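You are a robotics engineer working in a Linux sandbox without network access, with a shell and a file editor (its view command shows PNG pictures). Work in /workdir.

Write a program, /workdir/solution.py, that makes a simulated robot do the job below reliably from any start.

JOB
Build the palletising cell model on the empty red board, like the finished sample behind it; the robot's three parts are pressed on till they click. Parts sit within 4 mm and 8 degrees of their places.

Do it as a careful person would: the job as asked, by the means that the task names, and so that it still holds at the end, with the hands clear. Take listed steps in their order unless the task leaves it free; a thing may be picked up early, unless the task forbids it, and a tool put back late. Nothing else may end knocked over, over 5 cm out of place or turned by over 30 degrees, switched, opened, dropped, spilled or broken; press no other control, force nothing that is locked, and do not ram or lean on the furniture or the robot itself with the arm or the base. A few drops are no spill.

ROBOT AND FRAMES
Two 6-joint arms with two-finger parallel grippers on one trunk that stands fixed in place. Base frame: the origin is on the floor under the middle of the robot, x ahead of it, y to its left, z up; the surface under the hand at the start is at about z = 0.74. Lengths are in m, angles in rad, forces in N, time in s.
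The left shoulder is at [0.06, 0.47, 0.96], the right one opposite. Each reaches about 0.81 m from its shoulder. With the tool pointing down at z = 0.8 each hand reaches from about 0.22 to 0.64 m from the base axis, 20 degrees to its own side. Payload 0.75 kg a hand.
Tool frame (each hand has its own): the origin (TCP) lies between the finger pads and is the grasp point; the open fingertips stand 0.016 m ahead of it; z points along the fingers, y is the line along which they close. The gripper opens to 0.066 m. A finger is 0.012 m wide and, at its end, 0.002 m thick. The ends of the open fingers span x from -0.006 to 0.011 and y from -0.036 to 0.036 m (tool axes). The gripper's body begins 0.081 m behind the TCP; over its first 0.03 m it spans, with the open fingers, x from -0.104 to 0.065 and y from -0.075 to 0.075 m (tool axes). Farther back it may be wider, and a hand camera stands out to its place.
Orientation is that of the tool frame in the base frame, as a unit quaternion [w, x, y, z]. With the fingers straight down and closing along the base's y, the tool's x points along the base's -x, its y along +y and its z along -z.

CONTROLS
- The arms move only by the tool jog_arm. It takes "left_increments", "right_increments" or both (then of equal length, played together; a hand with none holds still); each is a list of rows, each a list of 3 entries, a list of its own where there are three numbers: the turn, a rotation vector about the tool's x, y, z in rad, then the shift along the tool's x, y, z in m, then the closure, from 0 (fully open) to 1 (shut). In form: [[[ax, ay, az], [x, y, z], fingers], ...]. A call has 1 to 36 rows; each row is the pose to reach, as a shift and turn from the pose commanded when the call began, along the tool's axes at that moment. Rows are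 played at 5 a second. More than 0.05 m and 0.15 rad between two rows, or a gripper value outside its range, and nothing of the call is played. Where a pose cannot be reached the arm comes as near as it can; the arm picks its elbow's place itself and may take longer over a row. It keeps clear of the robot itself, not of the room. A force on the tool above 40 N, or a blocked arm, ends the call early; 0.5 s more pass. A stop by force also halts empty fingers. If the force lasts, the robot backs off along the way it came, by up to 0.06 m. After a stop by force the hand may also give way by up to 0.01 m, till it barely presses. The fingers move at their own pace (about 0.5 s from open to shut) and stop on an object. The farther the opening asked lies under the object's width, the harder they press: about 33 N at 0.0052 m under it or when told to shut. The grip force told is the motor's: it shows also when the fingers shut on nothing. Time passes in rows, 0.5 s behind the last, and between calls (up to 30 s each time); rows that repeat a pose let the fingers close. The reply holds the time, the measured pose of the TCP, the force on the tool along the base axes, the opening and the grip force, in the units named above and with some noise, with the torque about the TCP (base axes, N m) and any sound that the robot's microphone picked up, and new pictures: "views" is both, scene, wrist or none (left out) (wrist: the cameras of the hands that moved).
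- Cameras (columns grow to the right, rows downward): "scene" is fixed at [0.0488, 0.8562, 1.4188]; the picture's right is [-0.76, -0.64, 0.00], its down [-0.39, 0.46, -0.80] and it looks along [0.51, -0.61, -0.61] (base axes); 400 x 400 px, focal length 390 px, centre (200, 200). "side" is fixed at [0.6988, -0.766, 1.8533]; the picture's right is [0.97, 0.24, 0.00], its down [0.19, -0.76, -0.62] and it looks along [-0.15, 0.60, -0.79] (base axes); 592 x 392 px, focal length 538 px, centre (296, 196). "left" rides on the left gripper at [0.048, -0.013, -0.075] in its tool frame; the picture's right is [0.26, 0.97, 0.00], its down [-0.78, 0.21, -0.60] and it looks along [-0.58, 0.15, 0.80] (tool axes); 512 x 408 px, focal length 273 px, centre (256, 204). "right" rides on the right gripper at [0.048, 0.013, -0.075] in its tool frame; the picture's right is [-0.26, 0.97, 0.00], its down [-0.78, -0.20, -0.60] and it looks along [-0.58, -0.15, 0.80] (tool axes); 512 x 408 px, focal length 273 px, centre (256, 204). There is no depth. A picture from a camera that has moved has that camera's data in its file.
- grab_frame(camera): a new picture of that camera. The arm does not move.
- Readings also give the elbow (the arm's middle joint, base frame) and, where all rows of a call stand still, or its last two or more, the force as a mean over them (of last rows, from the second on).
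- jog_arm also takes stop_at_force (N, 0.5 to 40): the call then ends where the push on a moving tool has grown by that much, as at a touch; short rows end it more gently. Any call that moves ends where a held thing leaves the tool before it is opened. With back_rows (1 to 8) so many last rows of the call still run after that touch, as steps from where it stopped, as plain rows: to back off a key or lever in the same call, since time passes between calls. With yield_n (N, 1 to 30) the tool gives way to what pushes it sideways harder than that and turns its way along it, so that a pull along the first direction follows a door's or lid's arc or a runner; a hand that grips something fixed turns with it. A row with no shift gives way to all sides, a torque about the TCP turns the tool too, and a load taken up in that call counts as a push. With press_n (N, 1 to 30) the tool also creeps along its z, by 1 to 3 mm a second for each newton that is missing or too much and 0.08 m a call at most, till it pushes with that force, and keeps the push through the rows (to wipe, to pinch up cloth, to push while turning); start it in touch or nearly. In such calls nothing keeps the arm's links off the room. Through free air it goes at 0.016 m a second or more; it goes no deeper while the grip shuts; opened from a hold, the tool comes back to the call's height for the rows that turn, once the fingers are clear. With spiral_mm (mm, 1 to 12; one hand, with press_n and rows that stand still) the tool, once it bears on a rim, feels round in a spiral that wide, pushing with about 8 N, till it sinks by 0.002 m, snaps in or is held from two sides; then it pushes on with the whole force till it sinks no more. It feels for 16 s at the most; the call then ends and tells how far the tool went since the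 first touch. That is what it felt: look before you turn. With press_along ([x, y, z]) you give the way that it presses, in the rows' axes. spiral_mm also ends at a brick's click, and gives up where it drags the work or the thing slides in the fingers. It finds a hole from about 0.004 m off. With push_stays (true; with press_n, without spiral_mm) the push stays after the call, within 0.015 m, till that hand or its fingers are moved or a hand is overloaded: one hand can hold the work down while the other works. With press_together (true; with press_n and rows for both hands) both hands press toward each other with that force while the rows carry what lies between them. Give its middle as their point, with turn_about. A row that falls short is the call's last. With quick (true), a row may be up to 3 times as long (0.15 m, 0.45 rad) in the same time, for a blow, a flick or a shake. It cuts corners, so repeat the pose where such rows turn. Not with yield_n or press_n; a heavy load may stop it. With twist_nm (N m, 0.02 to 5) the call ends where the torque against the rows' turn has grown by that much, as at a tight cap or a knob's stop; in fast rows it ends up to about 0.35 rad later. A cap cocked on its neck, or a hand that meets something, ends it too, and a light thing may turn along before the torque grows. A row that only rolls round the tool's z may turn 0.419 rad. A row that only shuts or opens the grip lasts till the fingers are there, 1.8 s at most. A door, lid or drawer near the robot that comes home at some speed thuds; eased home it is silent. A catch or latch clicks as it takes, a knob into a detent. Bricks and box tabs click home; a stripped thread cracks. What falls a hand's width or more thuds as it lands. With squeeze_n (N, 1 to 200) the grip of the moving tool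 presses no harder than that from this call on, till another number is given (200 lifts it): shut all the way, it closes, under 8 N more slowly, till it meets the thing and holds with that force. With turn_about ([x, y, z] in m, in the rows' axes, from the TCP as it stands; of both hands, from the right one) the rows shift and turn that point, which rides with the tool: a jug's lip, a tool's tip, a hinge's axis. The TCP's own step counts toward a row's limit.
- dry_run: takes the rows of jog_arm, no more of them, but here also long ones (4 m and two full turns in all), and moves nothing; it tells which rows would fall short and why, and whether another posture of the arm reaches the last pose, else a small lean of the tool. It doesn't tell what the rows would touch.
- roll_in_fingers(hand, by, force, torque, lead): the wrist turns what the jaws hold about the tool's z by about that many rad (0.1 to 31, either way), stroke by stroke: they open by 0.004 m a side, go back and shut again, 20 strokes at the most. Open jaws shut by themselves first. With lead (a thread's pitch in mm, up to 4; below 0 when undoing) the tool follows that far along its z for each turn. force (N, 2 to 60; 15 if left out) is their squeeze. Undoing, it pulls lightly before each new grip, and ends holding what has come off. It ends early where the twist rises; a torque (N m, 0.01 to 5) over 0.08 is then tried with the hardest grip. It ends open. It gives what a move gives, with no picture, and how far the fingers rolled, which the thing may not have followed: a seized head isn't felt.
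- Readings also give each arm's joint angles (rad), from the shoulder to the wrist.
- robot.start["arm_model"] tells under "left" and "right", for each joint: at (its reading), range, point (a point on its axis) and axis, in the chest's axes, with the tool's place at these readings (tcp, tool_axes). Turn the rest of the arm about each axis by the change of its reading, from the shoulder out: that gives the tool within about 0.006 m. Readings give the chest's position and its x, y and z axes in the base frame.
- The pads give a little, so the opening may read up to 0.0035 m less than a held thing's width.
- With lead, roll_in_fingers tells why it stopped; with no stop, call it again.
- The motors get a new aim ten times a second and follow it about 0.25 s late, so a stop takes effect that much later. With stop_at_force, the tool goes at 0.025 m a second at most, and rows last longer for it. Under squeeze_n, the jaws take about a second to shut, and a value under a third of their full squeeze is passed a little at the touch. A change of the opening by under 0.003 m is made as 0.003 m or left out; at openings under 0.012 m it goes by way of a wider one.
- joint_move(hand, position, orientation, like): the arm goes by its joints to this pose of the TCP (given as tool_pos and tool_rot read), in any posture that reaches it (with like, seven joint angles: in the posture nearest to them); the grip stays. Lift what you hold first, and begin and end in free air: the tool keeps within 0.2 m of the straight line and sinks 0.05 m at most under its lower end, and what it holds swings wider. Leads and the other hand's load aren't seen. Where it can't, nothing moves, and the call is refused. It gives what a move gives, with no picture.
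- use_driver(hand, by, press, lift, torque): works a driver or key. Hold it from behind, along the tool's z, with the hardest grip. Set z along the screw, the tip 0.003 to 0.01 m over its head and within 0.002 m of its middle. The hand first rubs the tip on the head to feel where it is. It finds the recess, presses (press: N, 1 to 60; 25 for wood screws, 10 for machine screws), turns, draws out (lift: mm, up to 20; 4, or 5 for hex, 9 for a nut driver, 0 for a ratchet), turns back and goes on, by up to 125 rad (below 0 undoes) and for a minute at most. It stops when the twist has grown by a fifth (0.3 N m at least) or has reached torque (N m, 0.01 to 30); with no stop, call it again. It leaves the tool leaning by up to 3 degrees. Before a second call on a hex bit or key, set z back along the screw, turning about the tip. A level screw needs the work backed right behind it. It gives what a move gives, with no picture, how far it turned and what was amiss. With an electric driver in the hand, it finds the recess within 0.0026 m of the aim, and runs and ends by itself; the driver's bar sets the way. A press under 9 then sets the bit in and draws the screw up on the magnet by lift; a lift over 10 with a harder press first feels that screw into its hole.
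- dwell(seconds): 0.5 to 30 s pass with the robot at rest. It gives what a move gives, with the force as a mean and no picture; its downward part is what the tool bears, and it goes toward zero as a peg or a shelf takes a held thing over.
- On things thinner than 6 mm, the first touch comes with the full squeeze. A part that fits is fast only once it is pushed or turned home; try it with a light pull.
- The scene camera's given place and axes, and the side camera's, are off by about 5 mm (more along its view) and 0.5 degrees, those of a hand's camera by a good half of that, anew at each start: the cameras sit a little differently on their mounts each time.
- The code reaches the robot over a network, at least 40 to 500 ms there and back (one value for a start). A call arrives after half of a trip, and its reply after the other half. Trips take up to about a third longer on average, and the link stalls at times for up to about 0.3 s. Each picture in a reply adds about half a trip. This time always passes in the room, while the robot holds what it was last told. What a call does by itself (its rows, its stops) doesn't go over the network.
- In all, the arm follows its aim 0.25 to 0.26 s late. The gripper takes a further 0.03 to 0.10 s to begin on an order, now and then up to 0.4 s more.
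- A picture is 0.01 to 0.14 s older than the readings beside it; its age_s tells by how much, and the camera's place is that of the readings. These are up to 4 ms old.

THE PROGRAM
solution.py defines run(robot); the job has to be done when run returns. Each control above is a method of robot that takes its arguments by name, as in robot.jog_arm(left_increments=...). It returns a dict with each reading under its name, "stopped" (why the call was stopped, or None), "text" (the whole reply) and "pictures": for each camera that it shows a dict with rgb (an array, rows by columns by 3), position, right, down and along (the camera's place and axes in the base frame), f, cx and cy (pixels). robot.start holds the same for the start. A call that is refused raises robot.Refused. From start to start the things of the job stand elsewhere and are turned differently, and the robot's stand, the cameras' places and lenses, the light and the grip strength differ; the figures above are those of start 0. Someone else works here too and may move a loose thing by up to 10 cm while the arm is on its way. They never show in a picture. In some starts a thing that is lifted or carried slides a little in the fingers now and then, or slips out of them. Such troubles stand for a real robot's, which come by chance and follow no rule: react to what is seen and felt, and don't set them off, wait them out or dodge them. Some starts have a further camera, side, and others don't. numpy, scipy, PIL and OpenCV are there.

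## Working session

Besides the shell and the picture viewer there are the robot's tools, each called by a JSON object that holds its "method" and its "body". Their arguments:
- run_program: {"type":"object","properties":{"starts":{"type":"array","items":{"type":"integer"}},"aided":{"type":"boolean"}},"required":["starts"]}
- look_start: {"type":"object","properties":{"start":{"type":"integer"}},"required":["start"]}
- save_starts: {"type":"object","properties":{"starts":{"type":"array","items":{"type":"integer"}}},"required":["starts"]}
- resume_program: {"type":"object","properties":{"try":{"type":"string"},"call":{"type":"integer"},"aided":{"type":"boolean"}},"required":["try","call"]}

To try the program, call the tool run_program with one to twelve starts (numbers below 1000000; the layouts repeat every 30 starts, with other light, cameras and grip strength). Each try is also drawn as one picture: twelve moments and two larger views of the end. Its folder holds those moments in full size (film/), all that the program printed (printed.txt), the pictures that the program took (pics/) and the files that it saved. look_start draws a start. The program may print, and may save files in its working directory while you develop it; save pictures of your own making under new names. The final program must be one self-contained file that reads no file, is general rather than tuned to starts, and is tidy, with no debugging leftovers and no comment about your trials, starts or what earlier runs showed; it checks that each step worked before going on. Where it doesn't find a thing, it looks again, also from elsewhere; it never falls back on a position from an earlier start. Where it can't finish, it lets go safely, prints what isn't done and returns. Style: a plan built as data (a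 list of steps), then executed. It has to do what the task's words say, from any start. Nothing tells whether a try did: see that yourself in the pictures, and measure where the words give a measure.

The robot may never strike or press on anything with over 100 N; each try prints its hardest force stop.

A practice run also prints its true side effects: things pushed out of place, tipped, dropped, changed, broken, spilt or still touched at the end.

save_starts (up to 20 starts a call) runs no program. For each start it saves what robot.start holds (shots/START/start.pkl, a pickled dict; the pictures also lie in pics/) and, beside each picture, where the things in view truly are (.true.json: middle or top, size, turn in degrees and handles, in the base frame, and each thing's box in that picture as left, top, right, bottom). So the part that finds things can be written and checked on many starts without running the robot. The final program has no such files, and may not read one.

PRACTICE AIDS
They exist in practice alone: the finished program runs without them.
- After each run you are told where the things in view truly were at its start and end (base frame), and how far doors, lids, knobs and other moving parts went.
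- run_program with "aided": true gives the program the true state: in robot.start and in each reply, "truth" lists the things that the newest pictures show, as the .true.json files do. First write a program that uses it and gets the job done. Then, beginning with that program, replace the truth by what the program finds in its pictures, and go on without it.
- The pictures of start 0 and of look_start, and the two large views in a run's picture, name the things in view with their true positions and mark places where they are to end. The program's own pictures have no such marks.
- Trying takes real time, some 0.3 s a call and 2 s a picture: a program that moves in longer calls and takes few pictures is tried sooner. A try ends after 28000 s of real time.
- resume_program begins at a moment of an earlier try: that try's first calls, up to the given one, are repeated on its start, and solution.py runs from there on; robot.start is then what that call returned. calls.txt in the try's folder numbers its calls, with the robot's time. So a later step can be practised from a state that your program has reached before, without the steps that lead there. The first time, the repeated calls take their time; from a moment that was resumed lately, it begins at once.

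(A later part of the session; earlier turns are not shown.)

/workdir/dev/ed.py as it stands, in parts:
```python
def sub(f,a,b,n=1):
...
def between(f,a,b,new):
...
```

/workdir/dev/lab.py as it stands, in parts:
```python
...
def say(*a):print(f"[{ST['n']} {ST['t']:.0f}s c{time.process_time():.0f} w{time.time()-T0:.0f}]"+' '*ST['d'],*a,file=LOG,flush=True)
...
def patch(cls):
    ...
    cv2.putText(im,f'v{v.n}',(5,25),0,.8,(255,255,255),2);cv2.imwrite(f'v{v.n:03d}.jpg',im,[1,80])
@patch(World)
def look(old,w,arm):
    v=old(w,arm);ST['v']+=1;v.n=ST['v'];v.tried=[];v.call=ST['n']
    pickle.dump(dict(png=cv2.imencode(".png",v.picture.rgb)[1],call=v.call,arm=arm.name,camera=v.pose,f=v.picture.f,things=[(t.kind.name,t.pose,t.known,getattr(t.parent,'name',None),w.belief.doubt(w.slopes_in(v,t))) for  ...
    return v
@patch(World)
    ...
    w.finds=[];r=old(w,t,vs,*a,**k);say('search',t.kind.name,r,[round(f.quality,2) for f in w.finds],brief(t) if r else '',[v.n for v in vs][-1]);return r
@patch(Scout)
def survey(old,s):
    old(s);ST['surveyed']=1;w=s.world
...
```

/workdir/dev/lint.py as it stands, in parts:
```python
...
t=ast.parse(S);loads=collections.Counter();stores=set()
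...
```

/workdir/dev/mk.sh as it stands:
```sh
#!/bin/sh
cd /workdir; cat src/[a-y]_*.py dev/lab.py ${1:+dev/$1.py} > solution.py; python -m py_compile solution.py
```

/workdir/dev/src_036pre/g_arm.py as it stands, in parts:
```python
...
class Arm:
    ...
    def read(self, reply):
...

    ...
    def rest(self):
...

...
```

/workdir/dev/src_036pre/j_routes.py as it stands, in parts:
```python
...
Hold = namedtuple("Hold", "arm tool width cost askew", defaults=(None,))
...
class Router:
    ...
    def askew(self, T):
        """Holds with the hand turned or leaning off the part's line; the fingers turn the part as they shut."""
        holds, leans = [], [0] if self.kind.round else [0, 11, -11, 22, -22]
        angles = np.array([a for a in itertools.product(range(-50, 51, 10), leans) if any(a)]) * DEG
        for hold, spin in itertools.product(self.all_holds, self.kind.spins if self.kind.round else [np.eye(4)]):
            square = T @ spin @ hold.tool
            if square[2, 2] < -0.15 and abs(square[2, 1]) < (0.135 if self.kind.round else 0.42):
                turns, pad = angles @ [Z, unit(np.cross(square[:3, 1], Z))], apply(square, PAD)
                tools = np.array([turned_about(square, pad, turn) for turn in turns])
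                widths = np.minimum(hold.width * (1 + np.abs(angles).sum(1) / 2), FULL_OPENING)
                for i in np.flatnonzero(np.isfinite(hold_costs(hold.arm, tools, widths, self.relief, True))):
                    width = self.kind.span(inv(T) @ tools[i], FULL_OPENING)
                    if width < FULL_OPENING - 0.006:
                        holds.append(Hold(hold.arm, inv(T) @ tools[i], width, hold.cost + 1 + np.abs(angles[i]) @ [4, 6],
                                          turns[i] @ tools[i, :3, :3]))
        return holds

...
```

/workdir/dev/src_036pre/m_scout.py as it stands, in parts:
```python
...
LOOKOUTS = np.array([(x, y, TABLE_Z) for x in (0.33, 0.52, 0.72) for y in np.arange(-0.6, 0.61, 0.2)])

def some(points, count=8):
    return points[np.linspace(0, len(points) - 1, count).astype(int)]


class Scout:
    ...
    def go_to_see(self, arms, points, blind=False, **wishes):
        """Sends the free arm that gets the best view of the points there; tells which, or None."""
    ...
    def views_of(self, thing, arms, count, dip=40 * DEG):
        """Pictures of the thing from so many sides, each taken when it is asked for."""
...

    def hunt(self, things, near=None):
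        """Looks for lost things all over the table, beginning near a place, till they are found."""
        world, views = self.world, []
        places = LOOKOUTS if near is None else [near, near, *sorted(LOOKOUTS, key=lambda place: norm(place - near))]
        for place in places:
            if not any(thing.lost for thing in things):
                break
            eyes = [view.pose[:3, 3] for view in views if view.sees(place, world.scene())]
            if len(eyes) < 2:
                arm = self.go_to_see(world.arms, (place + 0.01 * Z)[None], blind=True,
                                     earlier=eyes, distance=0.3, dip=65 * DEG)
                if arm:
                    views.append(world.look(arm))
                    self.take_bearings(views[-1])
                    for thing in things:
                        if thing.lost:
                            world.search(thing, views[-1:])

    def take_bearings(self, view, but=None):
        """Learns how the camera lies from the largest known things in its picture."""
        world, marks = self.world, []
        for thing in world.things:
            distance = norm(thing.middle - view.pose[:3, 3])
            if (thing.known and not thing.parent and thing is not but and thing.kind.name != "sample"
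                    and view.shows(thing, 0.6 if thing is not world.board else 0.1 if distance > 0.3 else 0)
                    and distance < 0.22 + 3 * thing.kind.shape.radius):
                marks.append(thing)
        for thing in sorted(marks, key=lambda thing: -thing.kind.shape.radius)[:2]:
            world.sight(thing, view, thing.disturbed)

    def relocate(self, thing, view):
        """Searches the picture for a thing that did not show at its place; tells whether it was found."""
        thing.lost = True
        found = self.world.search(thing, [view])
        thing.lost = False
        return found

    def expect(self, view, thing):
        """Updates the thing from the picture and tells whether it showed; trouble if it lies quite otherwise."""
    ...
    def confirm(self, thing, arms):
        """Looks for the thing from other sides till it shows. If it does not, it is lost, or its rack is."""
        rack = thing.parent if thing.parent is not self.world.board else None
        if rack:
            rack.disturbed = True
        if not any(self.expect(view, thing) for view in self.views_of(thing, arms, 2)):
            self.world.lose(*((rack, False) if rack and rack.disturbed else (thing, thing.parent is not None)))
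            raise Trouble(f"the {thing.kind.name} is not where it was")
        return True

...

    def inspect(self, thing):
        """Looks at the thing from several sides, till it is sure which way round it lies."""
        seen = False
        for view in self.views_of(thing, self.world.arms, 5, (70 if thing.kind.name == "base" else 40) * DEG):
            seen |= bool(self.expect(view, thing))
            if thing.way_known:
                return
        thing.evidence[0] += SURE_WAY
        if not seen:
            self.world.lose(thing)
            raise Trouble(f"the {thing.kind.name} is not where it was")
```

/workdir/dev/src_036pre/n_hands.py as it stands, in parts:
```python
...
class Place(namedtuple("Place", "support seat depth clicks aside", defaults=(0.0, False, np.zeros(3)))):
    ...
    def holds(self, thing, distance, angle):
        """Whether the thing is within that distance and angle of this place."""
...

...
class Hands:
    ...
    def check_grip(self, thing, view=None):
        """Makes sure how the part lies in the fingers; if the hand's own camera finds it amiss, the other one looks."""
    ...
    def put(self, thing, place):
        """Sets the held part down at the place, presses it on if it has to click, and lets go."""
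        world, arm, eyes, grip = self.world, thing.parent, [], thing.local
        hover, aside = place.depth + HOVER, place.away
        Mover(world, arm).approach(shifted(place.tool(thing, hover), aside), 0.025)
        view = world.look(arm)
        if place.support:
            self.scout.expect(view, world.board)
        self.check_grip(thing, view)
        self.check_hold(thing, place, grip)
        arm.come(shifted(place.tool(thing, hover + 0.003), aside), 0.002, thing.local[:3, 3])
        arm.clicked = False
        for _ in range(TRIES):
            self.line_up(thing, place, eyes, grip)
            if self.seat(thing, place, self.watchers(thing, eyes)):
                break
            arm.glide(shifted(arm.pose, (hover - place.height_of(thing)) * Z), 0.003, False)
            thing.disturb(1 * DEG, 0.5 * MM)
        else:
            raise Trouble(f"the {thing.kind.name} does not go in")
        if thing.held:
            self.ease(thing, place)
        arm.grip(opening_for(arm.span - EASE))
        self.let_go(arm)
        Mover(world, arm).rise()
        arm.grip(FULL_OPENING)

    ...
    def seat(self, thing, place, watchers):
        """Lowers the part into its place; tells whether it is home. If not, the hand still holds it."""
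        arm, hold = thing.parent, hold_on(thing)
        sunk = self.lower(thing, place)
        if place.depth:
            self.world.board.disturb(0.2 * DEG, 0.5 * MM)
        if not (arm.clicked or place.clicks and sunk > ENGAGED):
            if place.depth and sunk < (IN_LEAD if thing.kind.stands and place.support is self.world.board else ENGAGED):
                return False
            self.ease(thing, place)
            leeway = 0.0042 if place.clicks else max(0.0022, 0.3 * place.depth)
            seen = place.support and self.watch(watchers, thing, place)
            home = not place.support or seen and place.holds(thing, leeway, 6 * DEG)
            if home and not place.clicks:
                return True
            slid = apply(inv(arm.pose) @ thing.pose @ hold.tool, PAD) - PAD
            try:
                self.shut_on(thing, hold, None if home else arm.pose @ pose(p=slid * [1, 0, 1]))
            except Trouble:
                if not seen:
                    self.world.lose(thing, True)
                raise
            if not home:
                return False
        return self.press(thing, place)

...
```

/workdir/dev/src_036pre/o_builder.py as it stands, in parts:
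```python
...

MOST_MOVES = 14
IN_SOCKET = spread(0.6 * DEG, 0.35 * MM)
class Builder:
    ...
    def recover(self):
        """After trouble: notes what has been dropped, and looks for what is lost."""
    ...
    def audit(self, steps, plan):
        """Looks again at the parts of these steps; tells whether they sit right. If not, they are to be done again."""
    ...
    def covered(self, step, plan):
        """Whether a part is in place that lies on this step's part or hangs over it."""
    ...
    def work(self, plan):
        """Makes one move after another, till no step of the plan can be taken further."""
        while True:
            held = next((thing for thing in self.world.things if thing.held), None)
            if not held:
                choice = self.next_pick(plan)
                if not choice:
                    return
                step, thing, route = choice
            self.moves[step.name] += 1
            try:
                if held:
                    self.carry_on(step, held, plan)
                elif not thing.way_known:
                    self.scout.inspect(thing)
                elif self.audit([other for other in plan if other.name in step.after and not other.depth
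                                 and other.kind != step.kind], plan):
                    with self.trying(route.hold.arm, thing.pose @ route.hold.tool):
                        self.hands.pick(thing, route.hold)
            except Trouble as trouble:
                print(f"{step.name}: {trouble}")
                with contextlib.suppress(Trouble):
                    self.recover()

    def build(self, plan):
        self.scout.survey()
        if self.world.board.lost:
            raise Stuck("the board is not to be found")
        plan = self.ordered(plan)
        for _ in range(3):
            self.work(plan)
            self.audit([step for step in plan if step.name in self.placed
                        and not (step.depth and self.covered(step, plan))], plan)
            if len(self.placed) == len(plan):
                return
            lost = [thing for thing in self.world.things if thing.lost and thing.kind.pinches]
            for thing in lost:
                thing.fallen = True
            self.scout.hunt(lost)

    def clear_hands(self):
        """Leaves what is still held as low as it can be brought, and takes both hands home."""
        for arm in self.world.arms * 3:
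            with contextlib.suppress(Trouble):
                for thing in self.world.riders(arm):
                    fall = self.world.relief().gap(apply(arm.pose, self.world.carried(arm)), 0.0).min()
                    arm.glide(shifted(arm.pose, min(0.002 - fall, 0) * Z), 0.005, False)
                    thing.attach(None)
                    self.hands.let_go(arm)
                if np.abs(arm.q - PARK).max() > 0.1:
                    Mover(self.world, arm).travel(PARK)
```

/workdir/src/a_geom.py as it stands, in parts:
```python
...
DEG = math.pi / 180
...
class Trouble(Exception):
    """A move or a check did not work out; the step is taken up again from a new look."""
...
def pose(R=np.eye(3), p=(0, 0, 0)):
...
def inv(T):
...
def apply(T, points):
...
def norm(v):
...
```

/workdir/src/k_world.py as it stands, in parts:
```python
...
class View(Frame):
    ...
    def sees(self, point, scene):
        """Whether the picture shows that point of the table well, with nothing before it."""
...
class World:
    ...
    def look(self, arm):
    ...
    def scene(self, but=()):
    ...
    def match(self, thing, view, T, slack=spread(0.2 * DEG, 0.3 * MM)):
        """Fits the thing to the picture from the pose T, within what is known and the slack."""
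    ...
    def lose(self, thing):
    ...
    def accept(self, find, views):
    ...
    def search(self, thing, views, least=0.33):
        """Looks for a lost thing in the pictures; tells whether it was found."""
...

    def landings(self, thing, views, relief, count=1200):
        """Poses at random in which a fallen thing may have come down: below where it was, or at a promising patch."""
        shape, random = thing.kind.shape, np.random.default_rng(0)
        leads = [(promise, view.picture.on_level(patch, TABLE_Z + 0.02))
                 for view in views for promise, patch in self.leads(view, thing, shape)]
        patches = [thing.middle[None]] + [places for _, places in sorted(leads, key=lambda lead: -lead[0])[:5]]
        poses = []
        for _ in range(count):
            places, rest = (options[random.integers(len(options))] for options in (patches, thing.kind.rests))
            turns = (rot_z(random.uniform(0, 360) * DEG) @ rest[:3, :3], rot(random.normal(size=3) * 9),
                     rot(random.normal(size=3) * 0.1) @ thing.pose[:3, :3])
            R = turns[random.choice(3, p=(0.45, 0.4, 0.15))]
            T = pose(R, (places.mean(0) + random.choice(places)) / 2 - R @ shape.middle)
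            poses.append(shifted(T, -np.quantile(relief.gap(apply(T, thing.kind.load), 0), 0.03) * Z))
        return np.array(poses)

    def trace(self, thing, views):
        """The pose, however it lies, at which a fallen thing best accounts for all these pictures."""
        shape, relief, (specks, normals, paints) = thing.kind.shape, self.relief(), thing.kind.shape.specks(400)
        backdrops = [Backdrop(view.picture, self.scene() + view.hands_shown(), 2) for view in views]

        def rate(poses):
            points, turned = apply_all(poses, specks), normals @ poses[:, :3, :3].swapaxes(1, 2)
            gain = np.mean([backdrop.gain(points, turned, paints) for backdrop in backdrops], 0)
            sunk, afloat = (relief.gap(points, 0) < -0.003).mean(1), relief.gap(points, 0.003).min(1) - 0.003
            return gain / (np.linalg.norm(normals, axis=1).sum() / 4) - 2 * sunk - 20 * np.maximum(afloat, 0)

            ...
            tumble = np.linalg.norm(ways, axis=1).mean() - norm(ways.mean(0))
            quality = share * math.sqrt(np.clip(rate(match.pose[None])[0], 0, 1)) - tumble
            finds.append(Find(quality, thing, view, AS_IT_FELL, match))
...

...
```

```bash
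cd /workdir && export OMP_NUM_THREADS=1 OPENBLAS_NUM_THREADS=1; sed -n '660,682p;775,830p' runs/033_start172/log.txt | cut -c1-170 | grep -v " board \| sample " | head -60; python dev/t_trace.py 033_start172 808 168,172,180
```

```text
[782 1845s c160 w1537]  > ease upper arm@[453.8  22.6 848.7]
[788 1856s c160 w1545] > next_pick
[788 1856s c160 w1545] < next_pick ('forearm', 'forearm@[ 347.3 -450.9  755.8]', np.float64(7.0), 'Pass')
[788 1856s c160 w1545] > audit
[790 1859s c162 w1550]  v162 l wheel True 0.97 n82 [-0.1 -0.1 -0.  -0.2  0.2  0.2] 
[790 1859s c162 w1550]  v162 l wheel True 0.97 n75 [-0.   0.2  0.1 -0.2 -0.1 -0. ] 
[790 1859s c162 w1550]  holds wheel True [  -0.8   -0.2 -150.     0.3    0.3   -0. ]
[790 1859s c162 w1550]  holds wheel True [-0.  -0.  90.2  0.6 -0.   0.1]
[790 1859s c162 w1550] < audit True
[790 1859s c162 w1550] > pick forearm@[ 347.3 -450.9  755.8] right pad[95.   0.  41.5] z[-0.3 -0.9  0. ] w13 c3.0
[795 1873s c162 w1557]  v163 r forearm True 0.86 n359 [-1.5 -0.9 -0.1  0.8  0.5  3.2] 
[800 1883s c163 w1563]  v164 r forearm True 0.80 n443 [-0.4 -0.3 -0.   0.1  0.5  1.3] 
[802 1888s c163 w1566]  take width 12.9 pad off [0.1 0.2 0.2] tilt 24
[805 1893s c163 w1571]  v165 r forearm True 0.72 n387 [-0.6 -0.   0.1 -0.7 -0.1  0.6] 
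[805 1893s c163 w1571] > hand_over forearm@[ 346.  -452.4  792.6] pass at [440.  80. 980.] to left pad[ 0.   0.  30.3] z[-0.3  0.  -0.9] w29 c0.0
[808 1908s c163 w1582]  TEXT jog_arm ['stopped in row 11 (right hand): the held thing left the tool; the commanded pose is now the measured one']
[808 1908s c163 w1582] ! hand_over Trouble('there is nothing between the fingers')
[808 1908s c163 w1582] > recover
[809 1910s c163 w1583]  > hunt
[809 1910s c163 w1583]   > move_joints
[813 1915s c164 w1586]   v166 r fence rack True 0.90 n327 [ 0.   0.  -0.1  0.2 -0.2 -0.2] 
[813 1915s c164 w1586]   search forearm False []  166
[891 2145s c200 w1744]  search forearm False [0, 0, 0.32, 0]  197
[893 2151s c200 w1747]  v198 r fence rack True 0.93 n75 [ 0.  -0.  -0.  -0.1  0.2 -0.2] 
[893 2151s c202 w1749]  search forearm False [0.07, 0.02]  198
[895 2162s c204 w1756]  search forearm False [0.07, 0, 0.07]  199
[897 2169s c205 w1759]  v200 l rod rack True 0.91 n192 [-0.   0.   0.1 -0.7  0.2 -0.2] 
[897 2169s c207 w1761]  search forearm False [0, 0, 0.07]  200
[899 2175s c207 w1764]  v201 l rod rack True 0.98 n121 [-0.  -0.1 -0.   0.1 -0.5 -0.1] 
[899 2175s c209 w1766]  search forearm False [0.23, 0.07, 0.16]  201
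[903 2187s c209 w1772]  search forearm False []  202
[907 2197s c210 w1777]  search forearm False []  203
[910 2203s c210 w1780]  search forearm False []  204
[912 2206s c210 w1782]  search forearm False []  205
[916 2216s c210 w1787]  search forearm False []  206
[920 2227s c211 w1792]  search forearm False []  207
[920 2227s c211 w1792] > next_pick
[920 2227s c211 w1792] > audit
[924 2238s c211 w1798]  v208 l wheel True 0.93 n38 [-0.   0.  -0.1  0.2 -0.1 -0.2] 
[924 2238s c211 w1798]  v208 l wheel True 0.98 n46 [ 0.   0.1  0.3  0.2  0.1 -0.2] 
[924 2238s c212 w1798]  v208 l upper arm True 0.86 n133 [ 0.1 -0.  -0.1 -0.1 -0.4  0.3] 
[928 2251s c213 w1806]  v209 r wheel True 0.90/0.90 n26 [-0.3 -0.1  0.1  0.   0.5  0.4] 
[928 2251s c213 w1806]  v209 r wheel True 0.97 n21 [-0.1 -0.1  0.1  0.3  0.3  0.4] 
[928 2251s c213 w1806]  v209 r wheel True 0.87 n35 [ 0.  -0.1 -0.1  0.1  0.5  0.2] 
[928 2251s c213 w1807]  v209 r post True 0.94 n89 [-0.1 -0.1 -0.1  0.4  1.  -0. ] 
[928 2251s c213 w1807]  v209 r post True 0.85 n63 [-0. -0. -0. -0.  0. -0.] 
[928 2251s c213 w1807]  holds wheel True [-1.1  0.9 15.7 -0.6  0.2  0.6]
[928 2251s c213 w1807]  holds wheel True [-0.3  1.  60.2  0.4  1.   0.4]
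[928 2251s c213 w1807]  holds wheel True [-0.3  0.7 44.8  0.9  1.3  0.2]
[928 2251s c213 w1807]  holds post True [ -0.1  -0.2 -30.1   0.3   0.9  -0. ]
[932 2269s c215 w1817]  v210 r post False 0.54/0.64 n52 [0. 0. 0. 0. 0. 0.] 
[932 2269s c215 w1817]  v210 r post False 0.54 n52 [0. 0. 0. 0. 0. 0.] 
[932 2269s c215 w1817]  way v210 cabinet edge [23.4] col [10.5]
[932 2269s c215 w1817]  v210 r cabinet True 0.63 n223 [-0.  -0.1 -0.  -0.4  0.   0.1] [-705.2]
[936 2281s c216 w1824]  v211 r post True 0.76/0.83 n54 [-0.5  0.6 -0.   0.4  0.4 -0.4] 
[936 2281s c216 w1824]  holds post True [ 0.1 -0.  15.   0.1 -0.4  0.1]
[936 2281s c216 w1824]  holds post True [ 0.2  0.2 15.  -0.1  0.   0.1]
[936 2281s c216 w1824]  holds wheel True [  -0.6   -0.2 -150.     0.8    0.4   -0.2]
[936 2281s c216 w1824]  holds wheel True [ 0.   0.  90.4  1.1  0.2 -0. ]
[940 2294s c217 w1831]  v212 l beacon True 0.95 n140 [-0.1 -0.2 -0.  -0.1  0.1 -0.5] 
168,172,180 forearm from [ 473.95 -289.03  897.17] 6s q 0.14 share 0.64 n 112 [ 251.   -146.    784.07] [-0.72 -0.68  0.15]
```

View /workdir/view/a.png

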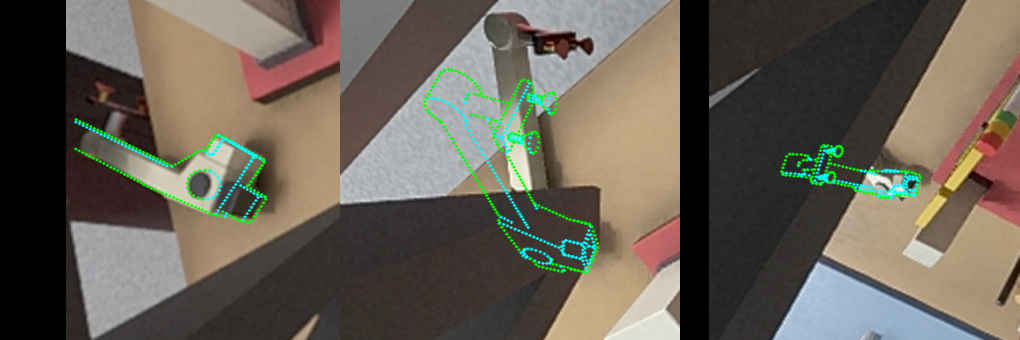

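```bash
cd /workdir && cat > /tmp/e4.py <<'EOF'
exec(open('/workdir/dev/ed.py').read())
K='src/k_world.py'
sub(K,'''            T = pose(R, (places.mean(0) + random.choice(places)) / 2 - R @ shape.middle)
''','''            share = random.random()
            T = pose(R, share * (places.mean(0) - R @ shape.middle)
                     + (1 - share) * (random.choice(places) - R @ random.choice(thing.kind.load)))
''')
sub(K,'count=1200','count=2500')
EOF
python /tmp/e4.py; export OMP_NUM_THREADS=1 OPENBLAS_NUM_THREADS=1; python dev/t_trace.py 033_start172 808 168 172 168,172 168,172,180; grep -n "search forearm True" runs/033_start172/log.txt; tail -5 runs/033_start172/printed.txt
```

```text
168 forearm from [ 473.95 -289.03  897.17] 4s q 0.39 share 0.66 n 173 [ 243.79 -149.82  754.68] [-0.66 -0.75 -0.05]
172 forearm from [ 473.95 -289.03  897.17] 4s q 0.08 share 0.19 n 217 [ 210.45 -113.01  760.1 ] [-0.99 -0.07 -0.12]
168,172 forearm from [ 473.95 -289.03  897.17] 7s q 0.24 share 0.71 n 167 [ 239.27 -147.17  750.52] [-0.66 -0.75 -0.02]
168,172,180 forearm from [ 473.95 -289.03  897.17] 9s q 0.18 share 0.55 n 159 [ 239.1  -143.78  759.38] [-0.7  -0.71 -0.02]
10:[24 55s c16 w94] search forearm True [0.73] forearm@[ 337.8 -452.4  755.3] 8
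835:[946 2311s c219 w1841]  search forearm True [0.46] forearm@[ 237.7 -140.1  748.1] 214
pallet: the pallet does not lie as it seemed to
forearm: there is nothing between the fingers
The model is built.
```

View /workdir/view/a.png

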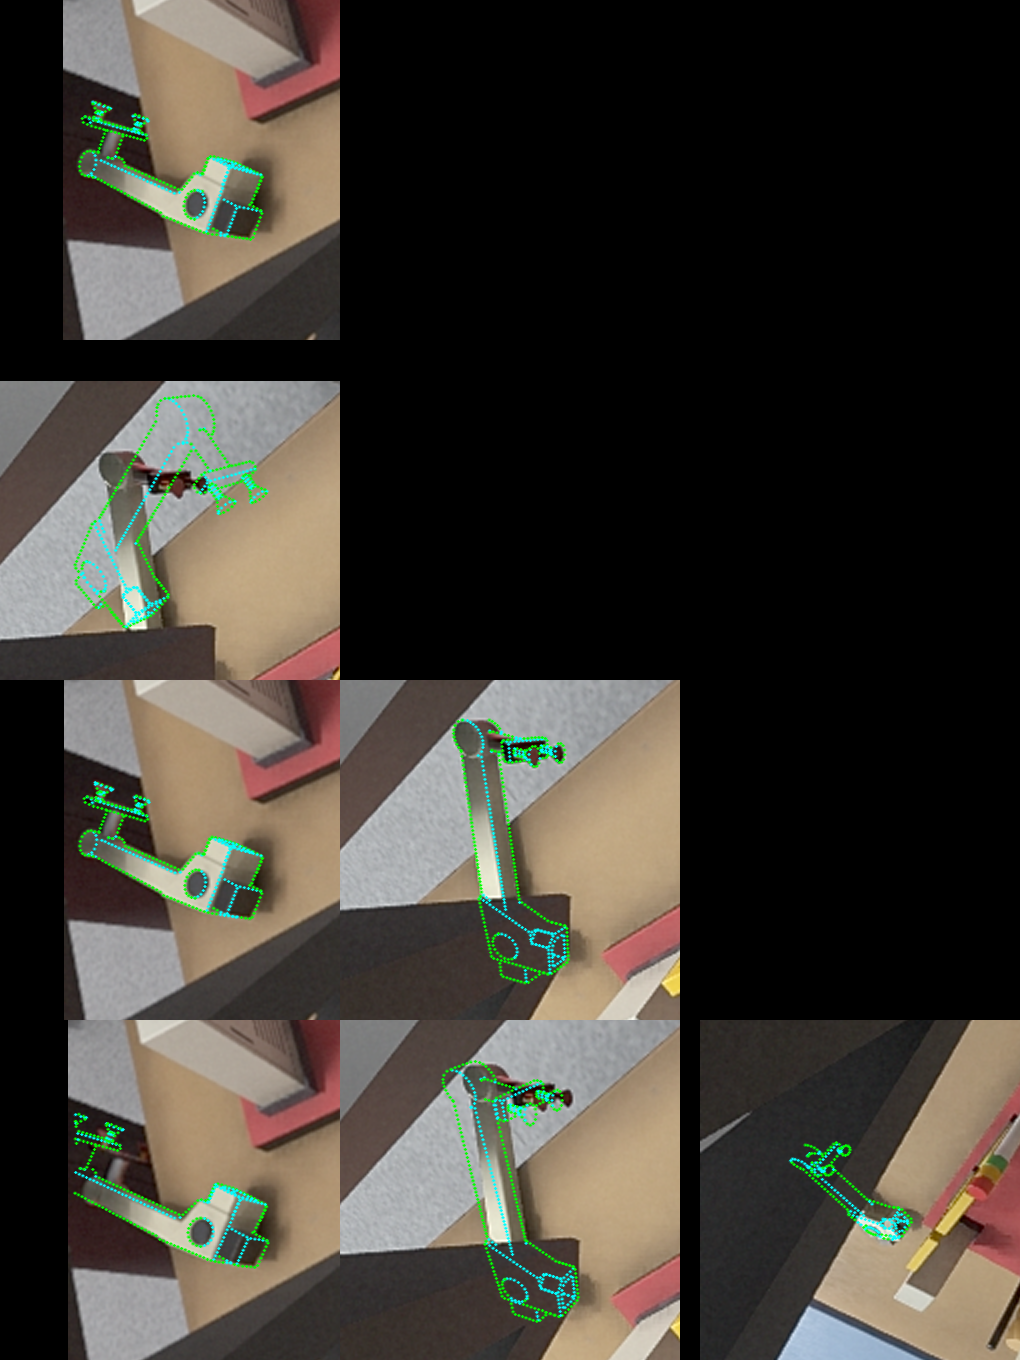

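```bash
cd /workdir && cat > /tmp/e5.py <<'EOF'
exec(open('/workdir/dev/ed.py').read())
K='src/k_world.py';M='src/m_scout.py';B='src/o_builder.py';H='src/n_hands.py'
sub(K,'def rate(poses):','def rate(poses, overall=np.mean):')
sub(K,'gain = np.mean([backdrop.gain','gain = overall([backdrop.gain')
sub(K,'rate(match.pose[None])[0]','rate(match.pose[None], np.max)[0]')
between(M,'    def hunt(self','    def take_bearings','''    def look_over(self, place, eyes, distance):
        """A picture of the place from a new side, taken from above all that may stand there; or None."""
        arm = self.go_to_see(self.world.arms, place[None], blind=True, earlier=eyes, distance=distance, dip=60 * DEG)
        view = arm and self.world.look(arm)
        if view:
            self.take_bearings(view)
        return view

    def hunt(self, things, near=None):
        """Looks for lost things all over the table, beginning near a place, till they are found."""
        world, views = self.world, []
        places = LOOKOUTS if near is None else [near, near, *sorted(LOOKOUTS, key=lambda place: norm(place - near))]
        for place in places:
            eyes = [view.pose[:3, 3] for view in views if view.sees(place, world.scene())]
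            view = any(thing.lost for thing in things) and len(eyes) < 2 and self.look_over(place + 0.01 * Z, eyes, 0.3)
            if view:
                views.append(view)
                for thing in things:
                    if thing.lost and thing.fallen:
                        self.close_in(thing, view)
                    elif thing.lost:
                        world.search(thing, [view])

    def close_in(self, thing, view):
        """Follows up what may be a fallen thing in the picture, from nearer by and from other sides."""
        world, views = self.world, [view]
        if view not in world.views:
            return
        find = world.trace(thing, views)
        while find.quality > FAINT and len(views) < (2 if find.quality > PLAIN else 4):
            place = apply(find.match.pose, thing.kind.shape.middle)
            view = self.look_over(place + 0.01 * Z, [view.pose[:3, 3] for view in views], 0.2)
            if not view:
                break
            views.append(view)
            find = world.trace(thing, views[-3:])
        if find.quality > LIKELY:
            world.accept(find, views)

''')
sub(M,'''

def some(points''','''FAINT, LIKELY, PLAIN = 0.22, 0.42, 0.65


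def some(points''')
sub(M,'''        found = self.world.search(thing, [view])
''','''        found = not thing.fallen and self.world.search(thing, [view])
''')
sub(M,'''self.world.lose(*((rack, False) if rack and rack.disturbed else (thing, thing.parent is not None)))''','self.world.lose(rack if rack and rack.disturbed else thing)')
between(M,'    def inspect(self',None,'''    def inspect(self, thing):
        """Looks at the thing from several sides, till it is sure which way round it lies."""
        seen, thing.inspected = thing.held, True
        for view in self.views_of(thing, self.world.arms, 5, (70 if thing.kind.name == "base" else 40) * DEG):
            seen |= bool(self.expect(view, thing))
            if thing.way_known:
                return
        if not seen:
            self.world.lose(thing)
            raise Trouble(f"the {thing.kind.name} is not where it was")
''')
sub(B,'world.lose(thing, True)','world.lose(thing)',0)
sub(H,'world.lose(thing, True)','world.lose(thing)',0)
sub(B,'elif not thing.way_known:','elif not (thing.way_known or thing.inspected):')
sub(H,'''        self.check_grip(thing, view)
        self.check_hold''','''        self.check_grip(thing, view)
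        if place.support and not thing.way_known:
            self.scout.inspect(thing)
        self.check_hold''')
between(B,'''            lost = [thing for thing in self.world.things if thing.lost and thing.kind.pinches]''','    def clear_hands','''            for thing in self.world.things:
                if thing.kind.pinches and thing not in self.placed.values() and not thing.parent:
                    self.world.lose(thing)
                    thing.hunted = False
                    self.recover()

''')
sub('src/j_routes.py','''                        holds.append(Hold(hold.arm, inv(T) @ tools[i], width, hold.cost + 1 + np.abs(angles[i]) @ [4, 6],
                                          turns[i] @ tools[i, :3, :3]))''','''                        cost = hold.cost + 1 + np.abs(angles[i]) @ [4, 6]
                        holds.append(Hold(hold.arm, inv(T) @ tools[i], width, cost, turns[i] @ tools[i, :3, :3]))''')
EOF
python /tmp/e5.py; python dev/lint.py; grep -n "fallen\|hunted" src/*.py
```

```text
unused ['_', 'run']
src/k_world.py:16:        self.kind, self.lost, self.fallen, self.disturbed = kind, parent is None, False, False
src/k_world.py:18:        self.hunted = self.inspected = False
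src/k_world.py:209:        thing.lost, thing.fallen = True, bool(thing.kind.pinches)
src/k_world.py:277:        thing.evidence = np.minimum(thing.kind.look_alikes[:, 2, 2], 0) * (10 if thing.fallen else 1000)
src/k_world.py:298:        """Poses at random in which a fallen thing may have come down: below where it was, or at a promising patch."""
src/k_world.py:316:        """The pose, however it lies, at which a fallen thing best accounts for all these pictures."""
src/m_scout.py:77:                    if thing.lost and thing.fallen:
src/m_scout.py:83:        """Follows up what may be a fallen thing in the picture, from nearer by and from other sides."""
src/m_scout.py:113:        found = not thing.fallen and self.world.search(thing, [view])
src/n_hands.py:80:        thing.fallen = True
src/o_builder.py:86:        begun = [step for step in ready if any(thing.fallen for thing in self.stock(step))]
src/o_builder.py:146:            if thing.lost and not thing.hunted:
src/o_builder.py:147:                thing.hunted = True
src/o_builder.py:149:                thing.hunted = thing.lost
src/o_builder.py:226:                    thing.hunted = False
```

```bash
cd /workdir && cat > /tmp/e6.py <<'EOF'
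exec(open('/workdir/dev/ed.py').read())
M='src/m_scout.py';B='src/o_builder.py'
sub(M,'''        if view not in world.views:
            return
''','')
sub(B,'MOST_MOVES = 14','MOST_MOVES = 18')
between(B,'''        for _ in range(3):
            self.work(plan)''','    def clear_hands','''        for _ in range(3):
            self.work(plan)
            with contextlib.suppress(Trouble):
                self.audit([step for step in plan if step.name in self.placed
                            and not (step.depth and self.covered(step, plan))], plan)
            if len(self.placed) == len(plan):
                return
            for thing in self.world.things:
                if (thing.lost or thing.fallen) and thing not in self.placed.values():
                    self.world.lose(thing)
                    thing.hunted = False
                    with contextlib.suppress(Trouble):
                        self.recover()

''')
sub('dev/lab.py','''@patch(Scout)
def survey''','''@patch(World)
def trace(old,w,t,vs):
    f=old(w,t,vs);T=f.match.pose;say('trace',t.kind.name,[v.n for v in vs],f'q {f.quality:.2f} share {f.match.share:.2f} n {f.match.count:.0f}',apply(T,t.kind.shape.middle)*1000,np.round(T[:3,2],2).tolist());return f
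@patch(Scout)
def survey''')
EOF
python /tmp/e6.py; cat > dev/drop.py <<'EOF'

import random as _random
class Dropper:
    """practice only: lets a carried part go now and then, to exercise the recovery"""
    def __init__(s,robot):s.robot=robot;s.start=robot.start;s.Refused=robot.Refused;s.rng=_random.Random(time.time_ns());s.w={'left':.066,'right':.066};s.c={'left':0,'right':0};s.n=0
    def __getattr__(s,name):
        if name.startswith('__'):raise AttributeError(name)
        def f(**k):
            drop=False
            if name=='jog_arm':
                key=next(iter(k));h=key.split('_')[0];rows=k[key];held=rows[0][2]==1 and s.c[h]==1 and s.w[h]>.004;s.c[h]=rows[-1][2]
                if held and s.n<5 and len(rows)<=29 and s.rng.random()<len(rows)/600:
                    i=s.rng.randrange(len(rows));o=1-min((s.w[h]+.008)/.066,1);rest=[[r[0],r[1],o] for r in (rows[i:]+[rows[-1]]*3)[:3]]
                    k={key:rows[:i]+rest+[[rest[-1][0],rest[-1][1],1]]*4};drop=True;s.n+=1
            r=getattr(s.robot,name)(**k)
            for h in s.w:s.w[h]=r.get(h+'_width',s.w[h])
            if drop:
                say('DROP',key,i,len(rows));print('(test drop)');r=dict(r,stopped='test drop',text=r['text']+'\ntest drop; the commanded pose is now the measured one')
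            return r
        return f
_run2=run
def run(robot):_run2(Dropper(robot))
EOF
python dev/lint.py; sh dev/mk.sh drop; export OMP_NUM_THREADS=1 OPENBLAS_NUM_THREADS=1; python dev/t_find.py 30 2>&1 | tail -20
```

```text
unused ['_', 'run']
30 18s boa:43/57/49/34/74(4s) sam:40/46/34/52/40(5s) fen:75 rod:69 whe:53/48/64/43/55/71 whe:56/53/65/41/55/56/46/47 whe:56/40/54/48/50/47 whe:56/51/48 whe:51 for:6/3/8/69 upp:80 cab:63/81[  -46 -1055 -1059] pal:7/0/79 bas:74[-63 -83 -77] ERR [] [ 0.36 -9.73  1.97]
```

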